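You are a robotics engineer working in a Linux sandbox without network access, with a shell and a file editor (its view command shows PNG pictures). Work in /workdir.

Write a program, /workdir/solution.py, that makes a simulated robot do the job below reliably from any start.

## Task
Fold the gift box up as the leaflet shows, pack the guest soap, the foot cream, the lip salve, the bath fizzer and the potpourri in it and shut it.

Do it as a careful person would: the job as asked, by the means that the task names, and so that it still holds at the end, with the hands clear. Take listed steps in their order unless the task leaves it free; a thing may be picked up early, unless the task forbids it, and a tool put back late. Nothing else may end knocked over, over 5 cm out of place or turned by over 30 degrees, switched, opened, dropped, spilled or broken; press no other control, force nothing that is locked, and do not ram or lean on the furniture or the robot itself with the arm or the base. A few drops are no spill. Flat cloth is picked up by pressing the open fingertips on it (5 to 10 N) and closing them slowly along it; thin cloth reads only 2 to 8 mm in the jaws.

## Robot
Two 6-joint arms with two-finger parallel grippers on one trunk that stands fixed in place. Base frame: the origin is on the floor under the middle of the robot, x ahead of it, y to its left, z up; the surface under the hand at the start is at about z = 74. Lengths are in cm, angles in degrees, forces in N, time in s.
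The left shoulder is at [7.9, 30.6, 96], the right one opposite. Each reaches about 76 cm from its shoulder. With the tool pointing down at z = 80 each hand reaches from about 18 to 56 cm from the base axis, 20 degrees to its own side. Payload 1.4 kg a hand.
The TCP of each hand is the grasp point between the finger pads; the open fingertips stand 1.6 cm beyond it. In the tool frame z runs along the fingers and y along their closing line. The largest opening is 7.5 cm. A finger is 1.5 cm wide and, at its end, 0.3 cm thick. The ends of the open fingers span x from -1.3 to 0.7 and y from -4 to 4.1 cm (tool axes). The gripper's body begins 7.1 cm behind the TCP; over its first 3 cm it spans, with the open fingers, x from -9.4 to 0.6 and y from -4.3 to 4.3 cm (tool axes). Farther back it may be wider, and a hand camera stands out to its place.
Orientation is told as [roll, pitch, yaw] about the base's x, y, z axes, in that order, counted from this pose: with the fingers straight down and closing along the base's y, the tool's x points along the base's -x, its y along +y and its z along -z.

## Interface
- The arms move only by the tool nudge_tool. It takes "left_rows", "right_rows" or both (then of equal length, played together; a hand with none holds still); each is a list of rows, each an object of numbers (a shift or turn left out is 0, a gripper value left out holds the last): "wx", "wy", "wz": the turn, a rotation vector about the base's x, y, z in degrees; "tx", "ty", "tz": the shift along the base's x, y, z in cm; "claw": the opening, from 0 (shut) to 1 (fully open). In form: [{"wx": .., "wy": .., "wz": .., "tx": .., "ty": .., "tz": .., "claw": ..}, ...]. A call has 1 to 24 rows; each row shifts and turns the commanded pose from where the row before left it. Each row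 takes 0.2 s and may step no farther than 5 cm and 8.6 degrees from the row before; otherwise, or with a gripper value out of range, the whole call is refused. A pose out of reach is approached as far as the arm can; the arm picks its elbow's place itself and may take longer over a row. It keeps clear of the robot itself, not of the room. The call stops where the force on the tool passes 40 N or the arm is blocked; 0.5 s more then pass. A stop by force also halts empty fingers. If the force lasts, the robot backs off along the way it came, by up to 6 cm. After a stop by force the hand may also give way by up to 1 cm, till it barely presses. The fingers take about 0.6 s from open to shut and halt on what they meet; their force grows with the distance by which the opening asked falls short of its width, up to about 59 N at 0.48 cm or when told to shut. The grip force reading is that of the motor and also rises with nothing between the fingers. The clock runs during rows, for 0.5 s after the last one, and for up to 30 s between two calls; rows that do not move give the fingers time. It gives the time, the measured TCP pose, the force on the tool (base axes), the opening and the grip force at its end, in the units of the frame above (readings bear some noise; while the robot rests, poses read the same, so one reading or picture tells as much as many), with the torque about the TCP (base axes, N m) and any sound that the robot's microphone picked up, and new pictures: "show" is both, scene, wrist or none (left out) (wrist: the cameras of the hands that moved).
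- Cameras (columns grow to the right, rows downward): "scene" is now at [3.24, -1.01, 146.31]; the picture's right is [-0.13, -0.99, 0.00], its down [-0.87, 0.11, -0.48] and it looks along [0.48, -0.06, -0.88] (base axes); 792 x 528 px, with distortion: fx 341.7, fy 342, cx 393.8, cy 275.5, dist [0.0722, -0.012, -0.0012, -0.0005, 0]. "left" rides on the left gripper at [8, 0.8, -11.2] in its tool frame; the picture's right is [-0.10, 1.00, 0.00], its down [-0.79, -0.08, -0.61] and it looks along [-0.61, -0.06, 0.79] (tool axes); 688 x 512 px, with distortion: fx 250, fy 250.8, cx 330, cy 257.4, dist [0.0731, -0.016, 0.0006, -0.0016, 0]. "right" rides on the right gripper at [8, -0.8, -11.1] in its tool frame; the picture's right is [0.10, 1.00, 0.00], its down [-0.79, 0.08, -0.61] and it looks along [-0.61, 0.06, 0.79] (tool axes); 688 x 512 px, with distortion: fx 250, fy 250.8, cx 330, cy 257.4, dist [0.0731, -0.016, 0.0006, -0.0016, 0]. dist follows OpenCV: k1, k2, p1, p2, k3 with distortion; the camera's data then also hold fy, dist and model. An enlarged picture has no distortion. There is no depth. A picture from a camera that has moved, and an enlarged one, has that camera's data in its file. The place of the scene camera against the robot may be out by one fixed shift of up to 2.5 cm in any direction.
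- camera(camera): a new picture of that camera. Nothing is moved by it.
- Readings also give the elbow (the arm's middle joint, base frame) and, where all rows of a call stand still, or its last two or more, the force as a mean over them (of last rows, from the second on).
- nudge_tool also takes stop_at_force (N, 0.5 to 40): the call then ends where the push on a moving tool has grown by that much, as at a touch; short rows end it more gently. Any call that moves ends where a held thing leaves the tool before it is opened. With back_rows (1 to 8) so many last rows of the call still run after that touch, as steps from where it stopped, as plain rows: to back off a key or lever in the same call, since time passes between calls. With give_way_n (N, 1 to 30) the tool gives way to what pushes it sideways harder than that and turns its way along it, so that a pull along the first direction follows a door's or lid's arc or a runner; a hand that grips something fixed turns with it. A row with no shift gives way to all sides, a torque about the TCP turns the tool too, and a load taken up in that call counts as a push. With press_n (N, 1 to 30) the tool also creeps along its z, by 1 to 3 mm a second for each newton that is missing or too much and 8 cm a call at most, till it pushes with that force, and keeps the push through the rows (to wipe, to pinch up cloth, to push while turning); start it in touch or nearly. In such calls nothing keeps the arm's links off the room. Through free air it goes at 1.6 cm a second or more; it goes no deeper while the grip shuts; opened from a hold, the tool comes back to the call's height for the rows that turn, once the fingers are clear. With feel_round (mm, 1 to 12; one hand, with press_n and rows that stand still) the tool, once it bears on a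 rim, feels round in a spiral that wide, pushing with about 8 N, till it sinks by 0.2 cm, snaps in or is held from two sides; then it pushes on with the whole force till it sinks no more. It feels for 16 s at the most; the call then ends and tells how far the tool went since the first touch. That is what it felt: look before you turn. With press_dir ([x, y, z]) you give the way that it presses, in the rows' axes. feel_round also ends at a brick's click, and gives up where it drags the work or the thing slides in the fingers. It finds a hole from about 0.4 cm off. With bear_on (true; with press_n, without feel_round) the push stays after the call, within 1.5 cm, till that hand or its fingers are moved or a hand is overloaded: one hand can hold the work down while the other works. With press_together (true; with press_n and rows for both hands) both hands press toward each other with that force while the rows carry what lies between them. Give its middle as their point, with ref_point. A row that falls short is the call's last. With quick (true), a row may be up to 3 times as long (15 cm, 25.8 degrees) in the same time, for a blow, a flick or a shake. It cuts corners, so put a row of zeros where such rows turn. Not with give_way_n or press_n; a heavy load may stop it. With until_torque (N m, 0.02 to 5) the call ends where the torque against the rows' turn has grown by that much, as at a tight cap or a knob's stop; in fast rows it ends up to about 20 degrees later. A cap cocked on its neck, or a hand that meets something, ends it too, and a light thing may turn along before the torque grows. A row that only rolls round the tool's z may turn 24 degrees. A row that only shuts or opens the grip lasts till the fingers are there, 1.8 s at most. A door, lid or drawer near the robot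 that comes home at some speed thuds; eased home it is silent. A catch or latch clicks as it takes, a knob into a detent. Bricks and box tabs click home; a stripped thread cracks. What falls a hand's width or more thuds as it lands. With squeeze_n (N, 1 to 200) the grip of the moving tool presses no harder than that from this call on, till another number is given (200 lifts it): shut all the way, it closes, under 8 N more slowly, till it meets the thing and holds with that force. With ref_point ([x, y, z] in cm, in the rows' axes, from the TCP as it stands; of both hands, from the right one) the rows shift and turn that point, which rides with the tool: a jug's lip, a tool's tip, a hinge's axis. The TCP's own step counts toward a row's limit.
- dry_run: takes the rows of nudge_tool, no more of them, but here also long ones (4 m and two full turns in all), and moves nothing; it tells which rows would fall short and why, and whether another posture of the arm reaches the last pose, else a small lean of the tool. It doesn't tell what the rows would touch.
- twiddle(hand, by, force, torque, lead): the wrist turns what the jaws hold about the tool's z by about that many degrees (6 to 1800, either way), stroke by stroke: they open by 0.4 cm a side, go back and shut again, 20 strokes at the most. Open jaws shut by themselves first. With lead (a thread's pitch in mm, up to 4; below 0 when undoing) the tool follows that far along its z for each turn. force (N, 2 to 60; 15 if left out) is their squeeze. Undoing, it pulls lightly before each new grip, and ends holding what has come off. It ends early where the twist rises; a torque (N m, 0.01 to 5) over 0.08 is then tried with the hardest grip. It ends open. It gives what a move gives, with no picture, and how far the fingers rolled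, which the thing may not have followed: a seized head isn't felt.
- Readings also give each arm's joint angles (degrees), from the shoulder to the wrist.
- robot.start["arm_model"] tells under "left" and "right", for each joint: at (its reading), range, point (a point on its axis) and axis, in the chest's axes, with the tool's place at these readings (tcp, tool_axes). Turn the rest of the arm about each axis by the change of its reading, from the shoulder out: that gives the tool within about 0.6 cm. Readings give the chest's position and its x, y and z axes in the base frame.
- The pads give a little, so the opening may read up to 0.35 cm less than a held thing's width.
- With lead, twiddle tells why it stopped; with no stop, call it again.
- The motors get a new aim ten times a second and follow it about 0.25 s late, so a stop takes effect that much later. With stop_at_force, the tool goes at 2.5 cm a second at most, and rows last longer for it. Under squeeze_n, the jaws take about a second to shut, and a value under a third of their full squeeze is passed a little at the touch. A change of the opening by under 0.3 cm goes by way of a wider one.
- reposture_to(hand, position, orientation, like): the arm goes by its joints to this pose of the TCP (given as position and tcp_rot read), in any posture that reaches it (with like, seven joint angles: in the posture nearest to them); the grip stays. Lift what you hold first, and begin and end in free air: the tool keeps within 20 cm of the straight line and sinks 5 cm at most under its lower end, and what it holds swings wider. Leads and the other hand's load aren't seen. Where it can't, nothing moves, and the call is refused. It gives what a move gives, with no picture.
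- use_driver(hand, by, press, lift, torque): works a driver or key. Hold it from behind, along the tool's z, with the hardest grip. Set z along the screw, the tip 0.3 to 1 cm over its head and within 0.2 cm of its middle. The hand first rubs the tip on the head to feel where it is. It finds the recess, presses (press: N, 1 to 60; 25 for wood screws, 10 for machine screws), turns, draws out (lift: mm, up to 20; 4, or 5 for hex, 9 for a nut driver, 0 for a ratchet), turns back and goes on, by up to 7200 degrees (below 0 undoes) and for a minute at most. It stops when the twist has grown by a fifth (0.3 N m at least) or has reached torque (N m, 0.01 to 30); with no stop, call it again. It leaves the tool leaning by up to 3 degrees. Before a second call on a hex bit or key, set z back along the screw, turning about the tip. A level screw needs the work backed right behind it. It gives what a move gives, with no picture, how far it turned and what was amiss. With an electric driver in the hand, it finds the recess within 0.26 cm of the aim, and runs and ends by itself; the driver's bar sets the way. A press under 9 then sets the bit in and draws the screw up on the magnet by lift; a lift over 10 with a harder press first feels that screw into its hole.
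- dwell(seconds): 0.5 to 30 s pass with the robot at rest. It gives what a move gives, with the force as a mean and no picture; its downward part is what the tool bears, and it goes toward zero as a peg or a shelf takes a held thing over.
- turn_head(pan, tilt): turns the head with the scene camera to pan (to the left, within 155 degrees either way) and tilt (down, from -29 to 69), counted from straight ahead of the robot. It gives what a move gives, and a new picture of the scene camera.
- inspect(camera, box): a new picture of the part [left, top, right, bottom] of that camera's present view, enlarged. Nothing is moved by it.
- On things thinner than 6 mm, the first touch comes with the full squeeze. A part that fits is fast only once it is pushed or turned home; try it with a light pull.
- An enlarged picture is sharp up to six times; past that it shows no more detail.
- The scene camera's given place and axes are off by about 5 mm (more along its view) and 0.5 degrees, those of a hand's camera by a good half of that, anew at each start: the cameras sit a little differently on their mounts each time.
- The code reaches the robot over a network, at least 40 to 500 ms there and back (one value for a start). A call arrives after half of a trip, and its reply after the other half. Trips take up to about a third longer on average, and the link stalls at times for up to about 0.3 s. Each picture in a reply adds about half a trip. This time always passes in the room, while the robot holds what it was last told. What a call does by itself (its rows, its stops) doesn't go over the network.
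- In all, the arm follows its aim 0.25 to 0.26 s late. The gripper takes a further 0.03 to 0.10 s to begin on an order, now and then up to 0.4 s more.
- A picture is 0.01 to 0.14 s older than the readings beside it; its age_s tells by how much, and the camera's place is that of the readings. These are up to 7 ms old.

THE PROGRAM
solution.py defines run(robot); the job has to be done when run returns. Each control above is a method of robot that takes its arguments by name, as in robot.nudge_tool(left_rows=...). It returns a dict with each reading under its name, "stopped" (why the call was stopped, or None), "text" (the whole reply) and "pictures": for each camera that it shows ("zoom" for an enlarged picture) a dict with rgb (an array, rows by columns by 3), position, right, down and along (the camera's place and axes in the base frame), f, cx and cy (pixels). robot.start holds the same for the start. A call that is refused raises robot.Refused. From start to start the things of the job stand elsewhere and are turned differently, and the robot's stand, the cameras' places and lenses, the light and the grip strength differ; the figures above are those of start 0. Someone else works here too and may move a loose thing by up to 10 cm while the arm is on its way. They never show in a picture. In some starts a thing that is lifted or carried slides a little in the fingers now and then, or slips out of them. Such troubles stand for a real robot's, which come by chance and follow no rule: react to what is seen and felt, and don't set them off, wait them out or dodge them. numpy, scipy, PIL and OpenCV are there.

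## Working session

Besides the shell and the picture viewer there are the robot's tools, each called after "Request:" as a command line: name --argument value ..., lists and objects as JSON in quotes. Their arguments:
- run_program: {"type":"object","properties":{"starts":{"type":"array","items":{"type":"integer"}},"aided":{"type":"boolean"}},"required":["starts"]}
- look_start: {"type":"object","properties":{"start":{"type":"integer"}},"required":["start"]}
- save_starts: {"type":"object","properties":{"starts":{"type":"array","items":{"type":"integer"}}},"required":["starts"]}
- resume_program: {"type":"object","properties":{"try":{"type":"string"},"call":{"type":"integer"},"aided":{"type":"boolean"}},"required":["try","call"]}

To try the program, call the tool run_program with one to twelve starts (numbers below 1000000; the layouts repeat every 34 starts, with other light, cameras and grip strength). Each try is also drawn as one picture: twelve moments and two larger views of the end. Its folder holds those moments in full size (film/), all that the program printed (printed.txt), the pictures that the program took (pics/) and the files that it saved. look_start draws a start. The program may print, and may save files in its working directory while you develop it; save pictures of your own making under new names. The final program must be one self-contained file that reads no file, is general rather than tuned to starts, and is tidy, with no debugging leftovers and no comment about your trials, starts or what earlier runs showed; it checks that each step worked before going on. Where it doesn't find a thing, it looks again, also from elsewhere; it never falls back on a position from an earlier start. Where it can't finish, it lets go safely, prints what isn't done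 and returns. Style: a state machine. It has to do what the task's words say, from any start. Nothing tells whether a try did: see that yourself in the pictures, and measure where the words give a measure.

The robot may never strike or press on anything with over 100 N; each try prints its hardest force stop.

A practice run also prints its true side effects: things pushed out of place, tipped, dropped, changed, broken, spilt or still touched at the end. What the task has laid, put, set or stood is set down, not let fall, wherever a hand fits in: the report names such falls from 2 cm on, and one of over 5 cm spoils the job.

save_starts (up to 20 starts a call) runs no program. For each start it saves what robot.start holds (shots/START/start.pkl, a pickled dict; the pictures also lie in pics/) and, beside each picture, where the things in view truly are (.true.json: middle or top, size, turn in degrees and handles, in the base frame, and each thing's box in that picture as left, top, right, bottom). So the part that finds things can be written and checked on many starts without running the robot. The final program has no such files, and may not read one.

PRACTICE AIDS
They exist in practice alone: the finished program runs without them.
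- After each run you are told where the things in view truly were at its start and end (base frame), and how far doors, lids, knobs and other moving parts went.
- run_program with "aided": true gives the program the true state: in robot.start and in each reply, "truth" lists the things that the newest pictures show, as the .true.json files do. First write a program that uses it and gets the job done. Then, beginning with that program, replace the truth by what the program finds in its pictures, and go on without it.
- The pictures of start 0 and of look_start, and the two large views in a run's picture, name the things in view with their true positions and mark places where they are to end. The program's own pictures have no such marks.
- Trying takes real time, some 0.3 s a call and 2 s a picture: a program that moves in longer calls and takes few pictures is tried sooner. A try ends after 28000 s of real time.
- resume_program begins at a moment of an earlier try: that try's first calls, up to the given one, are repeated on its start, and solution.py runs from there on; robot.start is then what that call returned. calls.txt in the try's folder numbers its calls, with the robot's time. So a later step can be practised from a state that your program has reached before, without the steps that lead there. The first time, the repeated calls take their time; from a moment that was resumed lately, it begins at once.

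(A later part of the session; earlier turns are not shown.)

```bash
cd /workdir; ls
```

```text
__pycache__
cl.sh
kin.py
last.sh
lid.sh
mont.py
motion.py
old
pics
runs
shots
sight.py
solution.py
start0
t.py
vis.py
```

```bash
cd /workdir; cat motion.py
```

```text
"""Folds the gift box, packs it and shuts it. Lengths are in cm, angles in degrees, forces in N."""
import itertools

import cv2
import numpy as np
from scipy.ndimage import map_coordinates
from scipy.optimize import least_squares
from scipy.spatial.transform import Rotation

X, Y, UP = np.eye(3)
ZERO = np.zeros(3)
TOOL_DOWN = np.diag([-1., 1., -1.])
TIP = np.array([-0.3, 0., 1.6])
OPEN = 7.5
JOINTS = [0, 1, 3, 4, 5, 6]
JOINT_STIFFNESS = np.array([80., 80., 80., 10., 10., 10.])
JOINT_LAG = np.array([.23, .58, .54, .42, .42, .4])
JOINT_SAG = np.array([0., 0., .2, -.12, 0., 0.])


class Trouble(Exception):
    """A step did not go as planned."""


def unit(vector):
    return np.asarray(vector, float) / np.linalg.norm(vector)


def turn(vector):
    """Rotation matrix of a rotation vector."""
    return Rotation.from_rotvec(np.radians(vector)).as_matrix()


def turn_of(matrix):
    return np.degrees(Rotation.from_matrix(matrix).as_rotvec())


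def cosd(angle):
    return np.cos(np.radians(angle))


def sind(angle):
    return np.sin(np.radians(angle))


def bearing(vector):
    return np.degrees(np.arctan2(vector[1], vector[0]))


def between(first, second, angle):
    """The first of two axes turned toward the second."""
    return first * cosd(angle) + second * sind(angle)


def tool_axes(along, camera_side):
    """Tool orientation with the fingers along one vector and the hand camera toward the other."""
    z = unit(along)
    x = unit(camera_side - z * (z @ camera_side))
    return np.column_stack([x, np.cross(z, x), z])


# ---------------------------------------------------------------- moving

class Chain:
    """Kinematics of one arm, given by its joints' axes and its fingertips in one posture."""

    def __init__(self, q, points, axes, tip, R, limits):
        self.q, self.points, self.axes, self.tip, self.R, self.limits = q, points, axes, tip, R, limits
        self.cross = [np.cross(np.eye(3), axis) for axis in axes]
        self.root = points[0]

    def corrected(self, errors):
        """The chain with offsets of its six joints, a shift and a tilt of its root and a shift of its fingertips."""
        offsets, shift, tilt, tip_shift = np.split(errors, [6, 9, 11])
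        tilt = turn([*tilt, 0])
        points = self.root + shift + (np.vstack([self.points, self.tip + self.R @ tip_shift]) - self.root) @ tilt.T
        return Chain(self.q - offsets, points[:6], self.axes @ tilt.T, points[6], tilt @ self.R, self.limits)

    def forward(self, q):
        """Fingertip, tool axes, and each joint's axis and place."""
        R, shift, axes, points = np.eye(3), ZERO, [], []
        for axis, point, K, angle in zip(self.axes, self.points, self.cross, np.radians(q - self.q)):
            axes.append(R @ axis)
            points.append(R @ point + shift)
            R = R @ (np.eye(3) + np.sin(angle) * K + (1 - np.cos(angle)) * K @ K)
            shift = points[-1] - R @ point
        return R @ self.tip + shift, R @ self.R, np.array(axes), np.array(points)

    def inverse(self, tip, R, q):
        """Joint angles near q for a pose, and how far it is missed. The place counts for more than the turn."""
        low, high = self.limits + [[2], [-2]]
        q = np.clip(q, low, high)
        for _ in range(50):
            at, turned, axes, points = self.forward(q)
            error = np.r_[tip - at, 3 * np.radians(turn_of(R @ turned.T))]
            J = np.vstack([np.cross(axes, at - points).T, 3 * axes.T])
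            for _ in range(2):
                step = np.degrees(np.linalg.solve(J.T @ J + .3 * np.eye(6), J.T @ error))
                J[:, ((q <= low) & (step < 0)) | ((q >= high) & (step > 0))] = 0
            if abs(step).max() < .02:
                break
            q = np.clip(q + step * min(1, 12 / abs(step).max()), low, high)
        return q, np.linalg.norm(error[:3]) + 4 * np.linalg.norm(error[3:])

    def posture(self, tip, R):
        """Like inverse, but from neutral postures."""
        return min((self.inverse(tip, R, np.array([bearing(tip - self.root), 30, 85, 50, 90, roll]))
                    for roll in (-60, 60)), key=lambda found: found[1])


class Arm:
    """One arm: the pose wanted of its fingertips, the command that yields it, and its readings."""

    def __init__(self, start, name):
        model, chest = start['arm_model'][name], np.array(start['chest position'])
        self.name, self.side = name, 1 if name == 'left' else -1
        limits = np.array(model['range'], float)[JOINTS].T
        limits[0, 2] = 15
        R = Rotation.from_matrix(np.array(model['tool_axes']).T).as_matrix()
        self.told = self.chain = Chain(np.array(model['at'])[JOINTS], np.array(model['point'])[JOINTS] + chest,
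                                       np.array([unit(axis) for axis in np.array(model['axis'])[JOINTS]]),
                                       model['tcp'] + chest + R @ TIP, R, limits)
        self.camera_shift = ZERO
        self.read(start)
        self.width = min(OPEN, self.opening)
        self.restart()

    def read(self, reply):
        self.told_R = Rotation.from_euler('xyz', reply[self.name + '_tcp_rot'], degrees=True).as_matrix() @ TOOL_DOWN
        self.told_tip = reply[self.name + '_position'] + self.told_R @ TIP
        self.seen_q = np.array(reply[self.name + '_joint angles'])[JOINTS]
        self.seen_tip, self.seen_R = self.chain.forward(self.seen_q)[:2]
        self.opening = reply[self.name + '_grip_width']

    def restart(self):
        """Take the measured pose as both the wanted and the commanded one."""
        self.q, self.tip, self.R = self.seen_q, self.seen_tip, self.seen_R
        self.command = self.told_tip - self.told_R @ TIP, self.told_R
        self.force, self.heading = ZERO, np.zeros(6)

    def correct(self, errors):
        self.chain = self.told.corrected(errors)
        self.tip, self.R = self.chain.forward(self.q)[:2]

    def outward(self, point):
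        """The level direction from the shoulder to a point."""
        return unit((point - self.chain.root) * [1, 1, 0])

    def row(self, q, width, force):
        """The row that brings the soft joints to q while the fingertips exert this force."""
        self.heading = np.clip(self.heading + (q - self.q) / .3, -1, 1)
        self.q = q
        tip, _, axes, points = self.chain.forward(q)
        spring = np.degrees(np.cross(axes, tip - points) @ force / 100 / JOINT_STIFFNESS)
        aim = np.clip(q + spring + JOINT_LAG * self.heading - JOINT_SAG, *(self.told.limits + [[.7], [-.7]]))
        tip, R = self.told.forward(aim)[:2]
        shift, spin = tip - R @ TIP - self.command[0], turn_of(R @ self.command[1].T)
        share = 1 / max(1, np.linalg.norm(shift) / 4.9, np.linalg.norm(spin) / 8.5)
        self.command = self.command[0] + share * shift, turn(share * spin) @ self.command[1]
        values = [*share * shift, *share * spin, np.clip(width / OPEN, 0, 1)]
        return dict(zip(('tx', 'ty', 'tz', 'wx', 'wy', 'wz', 'claw'), map(float, values)))


class Aim:
    """A way point of one hand. What is left out stays as it is."""

    def __init__(self, tip=None, R=None, width=None, force=None):
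        self.values = tip, R, width, force

    def resolve(self, arm):
        now = arm.tip, arm.R, arm.width, arm.force
        return [old if new is None else np.array(new, float) for new, old in zip(self.values, now)]


STAY = Aim()


class Body:
    """Moves the two arms."""

    def __init__(self, robot):
        self.robot, self.reply, self.heard = robot, robot.start, ''
        self.arms = [Arm(robot.start, name) for name in ('left', 'right')]

    def move(self, paths, step=2., swing=7., **options):
        """Straight lines through the way points {arm: [Aim, ...]}, at most step cm and swing degrees a row."""
        rows = {arm: [] for arm in paths}
        for aims in itertools.zip_longest(*paths.values(), fillvalue=STAY):
            goals = {arm: aim.resolve(arm) for arm, aim in zip(paths, aims)}
            count = max(max(np.linalg.norm(tip - arm.tip) / step, np.linalg.norm(turn_of(R @ arm.R.T)) / swing,
                            np.linalg.norm(force - arm.force) / 4, 1) for arm, (tip, R, _, force) in goals.items())
            count = int(np.ceil(count - 1e-6))
            for arm, (tip, R, width, force) in goals.items():
                spin = turn_of(R @ arm.R.T)
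                for t in np.arange(1, count + 1) / count:
                    q = arm.chain.inverse(arm.tip + (tip - arm.tip) * t, turn(spin * t) @ arm.R, arm.q)[0]
                    rows[arm].append(arm.row(q, arm.width + (width - arm.width) * t, arm.force + (force - arm.force) * t))
                arm.tip, arm.R, arm.width, arm.force = tip, R, width, force
        self.send(rows, options)

    def travel(self, aims, **options):
        """Through free air by the joints, to {arm: Aim}, never lower than the lower end."""
        goals = {arm: aim.resolve(arm) for arm, aim in aims.items()}
        ends = {arm: arm.chain.posture(*goal[:2])[0] for arm, goal in goals.items()}
        count = 2
        for arm, end in ends.items():
            poses = [arm.chain.forward(q)[:2] for q in np.linspace(arm.q, end, 9)]
            for (a, A), (b, B) in zip(poses, poses[1:]):
                count = max(count, 8 * np.linalg.norm(b - a) / 3.8, 8 * np.linalg.norm(turn_of(B @ A.T)) / 7.5)
        rows = {arm: [] for arm in aims}
        for arm, (tip, R, width, _) in goals.items():
            floor = min(arm.tip[2], tip[2])
            for q in np.linspace(arm.q, ends[arm], int(np.ceil(count)) + 1)[1:]:
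                at, turned = arm.chain.forward(q)[:2]
                if at[2] < floor:
                    q = arm.chain.inverse(np.r_[at[:2], floor], turned, q)[0]
                rows[arm].append(arm.row(q, width, ZERO))
            arm.tip, arm.R, arm.width, arm.force = tip, R, width, ZERO
        self.send(rows, options)

    def send(self, rows, options):
        for first in range(0, max(map(len, rows.values())), 24):
            part = {arm.name + '_rows': own[first:first + 24] for arm, own in rows.items()}
            self.hear(self.robot.nudge_tool(**part, **options))
            short = [text for key, text in self.reply.items() if 'out of reach' in key]
            if self.reply['stopped'] or short:
                for arm in rows:
                    arm.restart()
                raise Trouble(self.reply['stopped'] or short[0])

    def wait(self, seconds):
        self.hear(self.robot.dwell(seconds=seconds))

    def hear(self, reply):
        self.reply = reply
        self.heard += reply.get('heard') or ''
        for arm in self.arms:
            arm.read(reply)
```

```bash
cd /workdir; cat sight.py
```

```text
from motion import *


# ---------------------------------------------------------------- the card

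TABLE = 74.
CARD = .3
HALF_WIDTH, HALF_DEPTH, WALL, LID = 8.66, 9.17, 5.08, 17.32
SIDE_END, FRONT_END, FLAP_END = 13.8, 19.85, 35.75


class Panel:
    """One panel of the flat blank. Its outline starts and ends on its hinge; 'cut' lists the edges that are cut."""

    def __init__(self, parent, outline, cut, mirror=(1, 1)):
        self.parent = parent
        self.corners = np.c_[np.array(outline) * mirror, np.zeros(len(outline))]
        spans = np.roll(self.corners, -1, 0) - self.corners
        self.outward = np.array([unit(np.cross(span, UP)) for span in spans])
        self.outward *= np.sign(self.outward[0] @ (self.corners[0] - self.corners.mean(0)))
        self.bounds = (self.outward * self.corners).sum(1)
        self.axis = np.cross(UP, self.outward[-1])
        marks = [(corner + span * t / np.linalg.norm(span), out, i in cut)
                 for i, (corner, span, out) in enumerate(zip(self.corners, spans, self.outward))
                 for t in np.arange(.4, np.linalg.norm(span) - .2, .6)]
        self.marks, self.mark_outward, self.mark_cut = map(np.array, zip(*marks))


def strip(half_width, start, end):
    return [(-half_width, start), (-half_width, end), (half_width, end), (half_width, start)]


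PANELS = {'base': Panel(None, strip(8.66, -9.17, 9.17), ()),
          'front': Panel('base', strip(8.8, -9.17, -14.26), (0, 2)),
          'top': Panel('front', strip(8.45, -14.26, -14.94), (0, 2)),
          'inner': Panel('top', strip(8.4, -14.94, -19.85), (0, 1, 2)),
          'back': Panel('base', strip(8.8, 9.17, 14.25), (0, 2)),
          'lid': Panel('back', strip(8.2, 14.25, 31.57), ()),
          'flap': Panel('lid', [(-7.7, 31.57), (-6.6, 35.75), (6.6, 35.75), (7.7, 31.57)], (0, 1, 2))}
for _place, _x in (('near', -1), ('far', 1)):
    PANELS[_place + ' side'] = Panel('base', [(8.66, -8.82), (13.8, -8.82), (13.8, 8.82), (8.66, 8.82)], (1,), (_x, 1))
    PANELS[_place + ' wing'] = Panel('lid', [(8.2, 15), (10.2, 15.9), (11.7, 17.5), (12.5, 19.6), (12.5, 29.1),
                                             (8.2, 30.7)], range(5), (_x, 1))
    for _end, _y in (('front', -1), ('back', 1)):
        PANELS[f'{_place} {_end} ear'] = Panel(_place + ' side', [(8.9, 8.82), (8.9, 14.65), (12.6, 14.65),
                                                                  (13.65, 12.8), (13.65, 8.82)], range(4), (_x, _y))


class Shape:
    """The card with its hinges at given angles, in the frame of its base."""

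    def __init__(self, angles):
        self.poses = {'base': (np.eye(3), UP * CARD / 2)}
        for name, panel in list(PANELS.items())[1:]:
            R, shift = self.poses[panel.parent]
            bent = R @ turn(panel.axis * angles[name]) if angles.get(name) else R
            self.poses[name] = bent, shift + (R - bent) @ panel.corners[0]

    def first_hit(self, eye, points):
        """How far behind each point the line of sight first meets the card (below 0: before it)."""
        rays, best = points - eye, np.full(len(points), np.inf)
        for name, panel in PANELS.items():
            R, shift = self.poses[name]
            start, along = (eye - shift) @ R, rays @ R
            t = (np.sign(start[2]) * CARD / 2 - start[2]) / (along[:, 2] + 1e-9)
            inside = ((start + t[:, None] * along) @ panel.outward.T <= panel.bounds + .1).all(1) & (t > 0)
            best[inside] = np.minimum(best, t)[inside]
        return (best - 1) * np.linalg.norm(rays, axis=1)

    def edges(self, names=PANELS):
        return np.concatenate([PANELS[name].marks @ self.poses[name][0].T + self.poses[name][1] for name in names])

    def outline(self, eye, names=PANELS):
        """Points of these panels where the pink ends as seen from the eye, and the way across the edge at each."""
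        outward = np.concatenate([PANELS[name].mark_outward @ self.poses[name][0].T for name in names])
        face = np.concatenate([np.tile(self.poses[name][0][:, 2], (len(PANELS[name].marks), 1)) for name in names])
        cut = np.concatenate([PANELS[name].mark_cut for name in names])
        points = self.edges(names)
        view = (eye - points) / np.linalg.norm(eye - points, axis=1)[:, None]
        face *= np.sign((face * view).sum(1))[:, None]
        points += face * CARD / 2
        across = np.cross(np.cross(face, outward), view)
        across /= np.linalg.norm(across, axis=1)[:, None]
        free = np.isinf(self.first_hit(eye, points + .5 * across))
        seen = (self.first_hit(eye, points) > -.4) & (free | cut & ((outward * view).sum(1) > .5))
        return points[seen], across[seen]


class Frame:
    """Where the box stands: x across it, away from the robot, y toward its lid."""

    def __init__(self, x, y, yaw, hand):
        self.place, self.hand = np.array([x, y, yaw], float), hand
        self.centre = np.array([x, y, TABLE])
        self.axes = turn(UP * yaw) @ np.diag([1., hand, 1.])

    def moved(self, change):
        return Frame(*(self.place + change), self.hand)

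    def at(self, points):
        return self.centre + np.asarray(points, float) @ self.axes.T

    def local(self, points):
        return (points - self.centre) @ self.axes

    def aim(self, tip=None, along=None, camera=None, width=None, force=None):
        return Aim(None if tip is None else self.at(tip),
                   None if along is None else tool_axes(self.axes @ along, self.axes @ camera),
                   width, None if force is None else self.axes @ force)


# ---------------------------------------------------------------- seeing

class Picture:
    """One picture with its colour maps and its camera, which is turned by R and shifted."""

    def __init__(self, data, R, shift):
        self.eye = R @ data['position'] + shift
        self.axes = np.array([data['right'], data['down'], data['along']]) @ R.T
        self.K = np.array([[data['f'], 0, data['cx']], [0, data.get('fy', data['f']), data['cy']], [0, 0, 1.]])
        self.dist = np.array(data.get('dist', np.zeros(5)), float)
        red, green, blue = cv2.GaussianBlur(data['rgb'].astype(np.float32), (0, 0), 1).transpose(2, 0, 1)
        self.light = (red + green + blue) / 3
        self.red, self.blue = (red - green) / (red + green + 20), (blue - green) / (blue + green + 20)
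        glare = 1 + 2.5 * np.clip((red - 246) / 6, 0, 1) * np.clip((self.blue + .035) / .015, 0, 1)
        self.pink = np.clip((self.red * glare + np.minimum(0, self.blue + .05) - np.maximum(0, self.blue - .08)) / .14, 0, 1)

    def pixel(self, points):
        x, y, z = np.moveaxis((points - self.eye) @ self.axes.T, -1, 0)
        x, y = x / np.maximum(z, .1), y / np.maximum(z, .1)
        r = np.minimum(x * x + y * y, 3.5)
        k1, k2, p1, p2, k3 = self.dist
        s = 1 + r * (k1 + r * (k2 + r * k3)) + 2 * p1 * y + 2 * p2 * x
        return np.stack([x * s + p2 * r, y * s + p1 * r], -1) * np.diag(self.K)[:2] + self.K[:2, 2]

    def blobs(self, mask, z):
        """The outlines of the patches in a mask, laid on the level z, the largest first."""
        mask = cv2.morphologyEx(mask.astype(np.uint8), cv2.MORPH_OPEN, np.ones((3, 3)))
        outlines = []
        for contour in cv2.findContours(mask, cv2.RETR_EXTERNAL, cv2.CHAIN_APPROX_NONE)[0]:
            flat = cv2.undistortPoints(contour.astype(float), self.K, self.dist)[:, 0]
            rays = np.c_[flat, np.ones(len(flat))] @ self.axes
            if rays[:, 2].max() < -.1:
                outlines.append((self.eye + rays * (z - self.eye[2]) / rays[:, 2:])[:, :2].astype(np.float32))
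        return sorted(outlines, key=cv2.contourArea, reverse=True)

    def sample(self, image, points):
        return map_coordinates(image, np.moveaxis(self.pixel(points), -1, 0)[::-1], order=1, cval=np.nan)

    def contrast(self, points, across, gap=.15):
        """How much pinker it is inside the edge than outside."""
        return np.nan_to_num(self.sample(self.pink, points - gap * across) - self.sample(self.pink, points + gap * across))

    def snap(self, points, across, reach):
        """For each point the nearest end of the pink in the picture: its pixel, direction and whether there is one."""
        steps = np.linspace(-reach, reach, 2 * int(reach / .05) + 1)
        drop = self.contrast(points[:, None] + steps[:, None] * across[:, None], across[:, None], .12)
        best = np.argmax(np.minimum(drop, .4) + .3 * drop - .12 * abs(steps) / reach, 1)
        near = np.maximum(drop, 0) ** 2 * (abs(steps - steps[best, None]) < .2)
        edge = points + across * (near @ steps / (near.sum(1) + 1e-9))[:, None]
        normal = (self.pixel(edge + .1 * across) - self.pixel(edge)) / .1
        found = drop[np.arange(len(best)), best] > .22
        return self.pixel(edge), normal / (normal ** 2).sum(1)[:, None], found

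    def fit(self, place, values, points, across, reaches):
        """Adjust the values so that place(values, points) lies on the edges. Gives them and the share that fits."""
        for reach in reaches:
            at = place(values, points)
            pixel, normal, found = self.snap(at, place(values, points + across) - at, reach)
            result = least_squares(lambda v: ((self.pixel(place(v, points)) - pixel) * normal).sum(1) * found,
                                   values, loss='cauchy', f_scale=reach / 6, max_nfev=15)
            values = result.x
        return values, np.mean(found & (abs(result.fun) < .2))

    def match(self, points, across, gap):
        """How well an outline (the last axis but one) lies on the edges, to within about the gap."""
        return (np.minimum(self.contrast(points, across, gap), .7) - .12).sum(-1)

    def search(self, frame, shape, shifts, turns, gap):
        """The best of the shifted and turned places of the card, and its score."""
        points, across = (part[::3] for part in shape.outline(frame.local(self.eye)))
        grid = np.array([(x, y, 0) for x in shifts for y in shifts])
        found = []
        for yaw in turns:
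            turned = frame.moved([0, 0, yaw])
            scores = self.match(turned.at(points) + grid[:, None], across @ turned.axes.T, gap)
            found.append((turned.moved(grid[scores.argmax()]), scores.max()))
        return max(found, key=lambda pair: pair[1])

    def locate(self, frame, shape, reaches):
        """The place of the card near the given one, and the share of its outline that fits."""
        change, share = self.fit(lambda v, points: frame.moved(v).at(points), np.zeros(3),
                                 *shape.outline(frame.local(self.eye)), reaches)
        return frame.moved(change), share

    def misfit(self, points, across, pivot, reaches):
        """The shift and the turn about the pivot by which the camera is off, going by edges whose place is known."""
        return self.fit(lambda v, at: (at - pivot - v[:3]) @ turn(v[3:]) + pivot, np.zeros(6), points, across, reaches)

    def best_angles(self, frame, choices, names, gap):
        """Of several sets of hinge angles, the one with which these panels look most like the picture."""
        def score(angles):
            points, across = Shape(angles).outline(frame.local(self.eye), names)
            return self.match(frame.at(points), across @ frame.axes.T, gap)
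        return max(choices, key=score)

    def table_edge(self):
        """How far ahead of the robot the table begins."""
        xs, ys = np.arange(16, 42, .25), np.arange(-44, 45, 1.)
        grid = np.stack(np.broadcast_arrays(xs[:, None], ys, TABLE), -1)
        pale = np.median(np.nan_to_num(self.sample(self.light * (1 + self.blue - self.red), grid)), 1)
        rises = xs[1:-2][pale[3:] > 1.35 * pale[:-3] + 4]
        return rises.max(initial=18) * 1.03


class Item:
    """One of the things to pack: its size, its colour and its spot in the box."""

    def __init__(self, name, size, red, blue, spot, lengthwise=None, top_only=False):
        self.name, self.size, self.red, self.blue = name, np.array(size), red, blue
        self.spot, self.lengthwise, self.top_only = np.array([*spot, CARD]), lengthwise, top_only
        self.round = size[0] == size[1]
        self.centre, self.yaw = None, 0

    def find(self, picture, floor=TABLE, near=None):
        """Take its place and turn from the picture. Tells whether it is seen there."""
        length, width, height = self.size
        mask = ((picture.red > self.red[0]) & (picture.red < self.red[1]) & (picture.blue > self.blue[0])
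                & (picture.blue < self.blue[1]) & (picture.light > 25))
        level = floor + height * (1 if self.top_only else .5)
        angles, yaws = np.arange(0, 180, 7.5), np.arange(0, 180, 1.5)
        ways, off = np.array([cosd(angles), sind(angles)]), angles - yaws[:, None]
        widths = np.full(off.shape, width) if self.round else length * abs(cosd(off)) + width * abs(sind(off))
        found = []
        for outline in picture.blobs(mask, level)[:25]:
            low, high = (outline @ ways).min(0), (outline @ ways).max(0)
            centre = np.r_[np.linalg.lstsq(ways.T, (low + high) / 2, rcond=None)[0], floor]
            flank = abs((centre - picture.eye)[:2] @ ways) * height / (picture.eye[2] - level)
            errors = high - low - widths - (-.6 if self.top_only else flank)
            best = errors.std(1).argmin()
            error = errors[best].std() + abs(errors[best].mean()) / 2
            if error < .8 and 18 < centre[0] < 85 and (near is None or np.linalg.norm(centre - near) < 14):
                found.append((error, yaws[best], centre))
        if found:
            _, self.yaw, self.centre = min(found, key=lambda entry: entry[0])
        return bool(found)

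    def rim(self):
        """Points round its foot."""
        ring = np.array([between(X, Y, angle) for angle in range(0, 360, 15)])
        if not self.round:
            ring /= abs(ring).max(1)[:, None]
        return self.centre + ring * self.size / 2 @ turn(UP * self.yaw).T


class Eyes:
    """Takes pictures, with the cameras put where they have been found to be."""

    def __init__(self, body):
        self.body, self.robot = body, body.robot
        self.correction = np.eye(3), ZERO
        self.ahead = None

    def wide(self, pan=0):
        picture = Picture(self.robot.turn_head(pan=pan, tilt=60)['pictures']['scene'], *self.correction)
        if pan:
            self.robot.turn_head(pan=0, tilt=60)
        else:
            self.ahead = picture
        return picture

    def close(self, points, margin=28):
        """An enlarged picture of the part of the scene that holds these points."""
        pixels, size = self.ahead.pixel(points), self.ahead.light.shape[::-1]
        box = [int(v) for corner in (pixels.min(0) - margin, pixels.max(0) + margin) for v in np.clip(corner, 0, size)]
        return Picture(self.robot.inspect(camera='scene', box=box)['pictures']['zoom'], *self.correction)

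    def hand(self, arm):
        reply = self.robot.camera(camera=arm.name)
        self.body.hear(reply)
        R = arm.seen_R @ arm.told_R.T
        return Picture(reply['pictures'][arm.name], R, arm.seen_tip + arm.seen_R @ arm.camera_shift - R @ arm.told_tip)

    def level(self, frame):
        """Correct the scene camera so that the flat blank lies on the table. Gives the share of it that fits."""
        flat = Shape({})
        picture = self.close(frame.at(flat.edges()))
        points, across = flat.outline(frame.local(picture.eye))
        off, share = picture.misfit(frame.at(points), across @ frame.axes.T, frame.centre, (2, 1, .5, .3))
        tilt = turn(off[3:] * [1, 1, 0])
        eye = picture.eye + UP * (off[:3] + turn(off[3:]) @ (picture.eye - frame.centre) + frame.centre - picture.eye)
        self.correction = tilt @ self.correction[0], tilt @ (self.correction[1] - picture.eye) + eye
        return share

    def find_fingertips(self, arm):
        """Correct a hand camera's place by where it sees its own open fingertips."""
        picture = self.hand(arm)
        xs, corners = np.arange(2.2, -1.5, -.03), []
        for ys in (np.arange(-5.2, -2.8, .03), np.arange(2.8, 5.2, .03)):
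            grid = np.stack(np.broadcast_arrays(xs[:, None], ys, 0.), -1)
            light = picture.sample(picture.light, arm.seen_tip + grid @ arm.seen_R.T)
            dark = (light < np.percentile(light, [4, 65]).mean()).astype(np.uint8)
            labels = cv2.connectedComponents(dark)[1]
            finger = grid[labels == np.bincount(labels[-1], dark[-1]).argmax()]
            end = np.sort(finger[:, 0])[-min(8, len(finger))]
            corners.append([end, finger[finger[:, 0] > end - .45, 1].mean(), 0])
        eye = (picture.eye - arm.seen_tip) @ arm.seen_R
        shift = .95 * X - eye - (np.mean(corners, 0) - eye) * 8 / (corners[1][1] - corners[0][1])
        sound = abs(corners[0][0] - corners[1][0]) < .25 and np.linalg.norm(shift) < 1.3
        if sound:
            arm.camera_shift = arm.camera_shift + shift
        return sound
```

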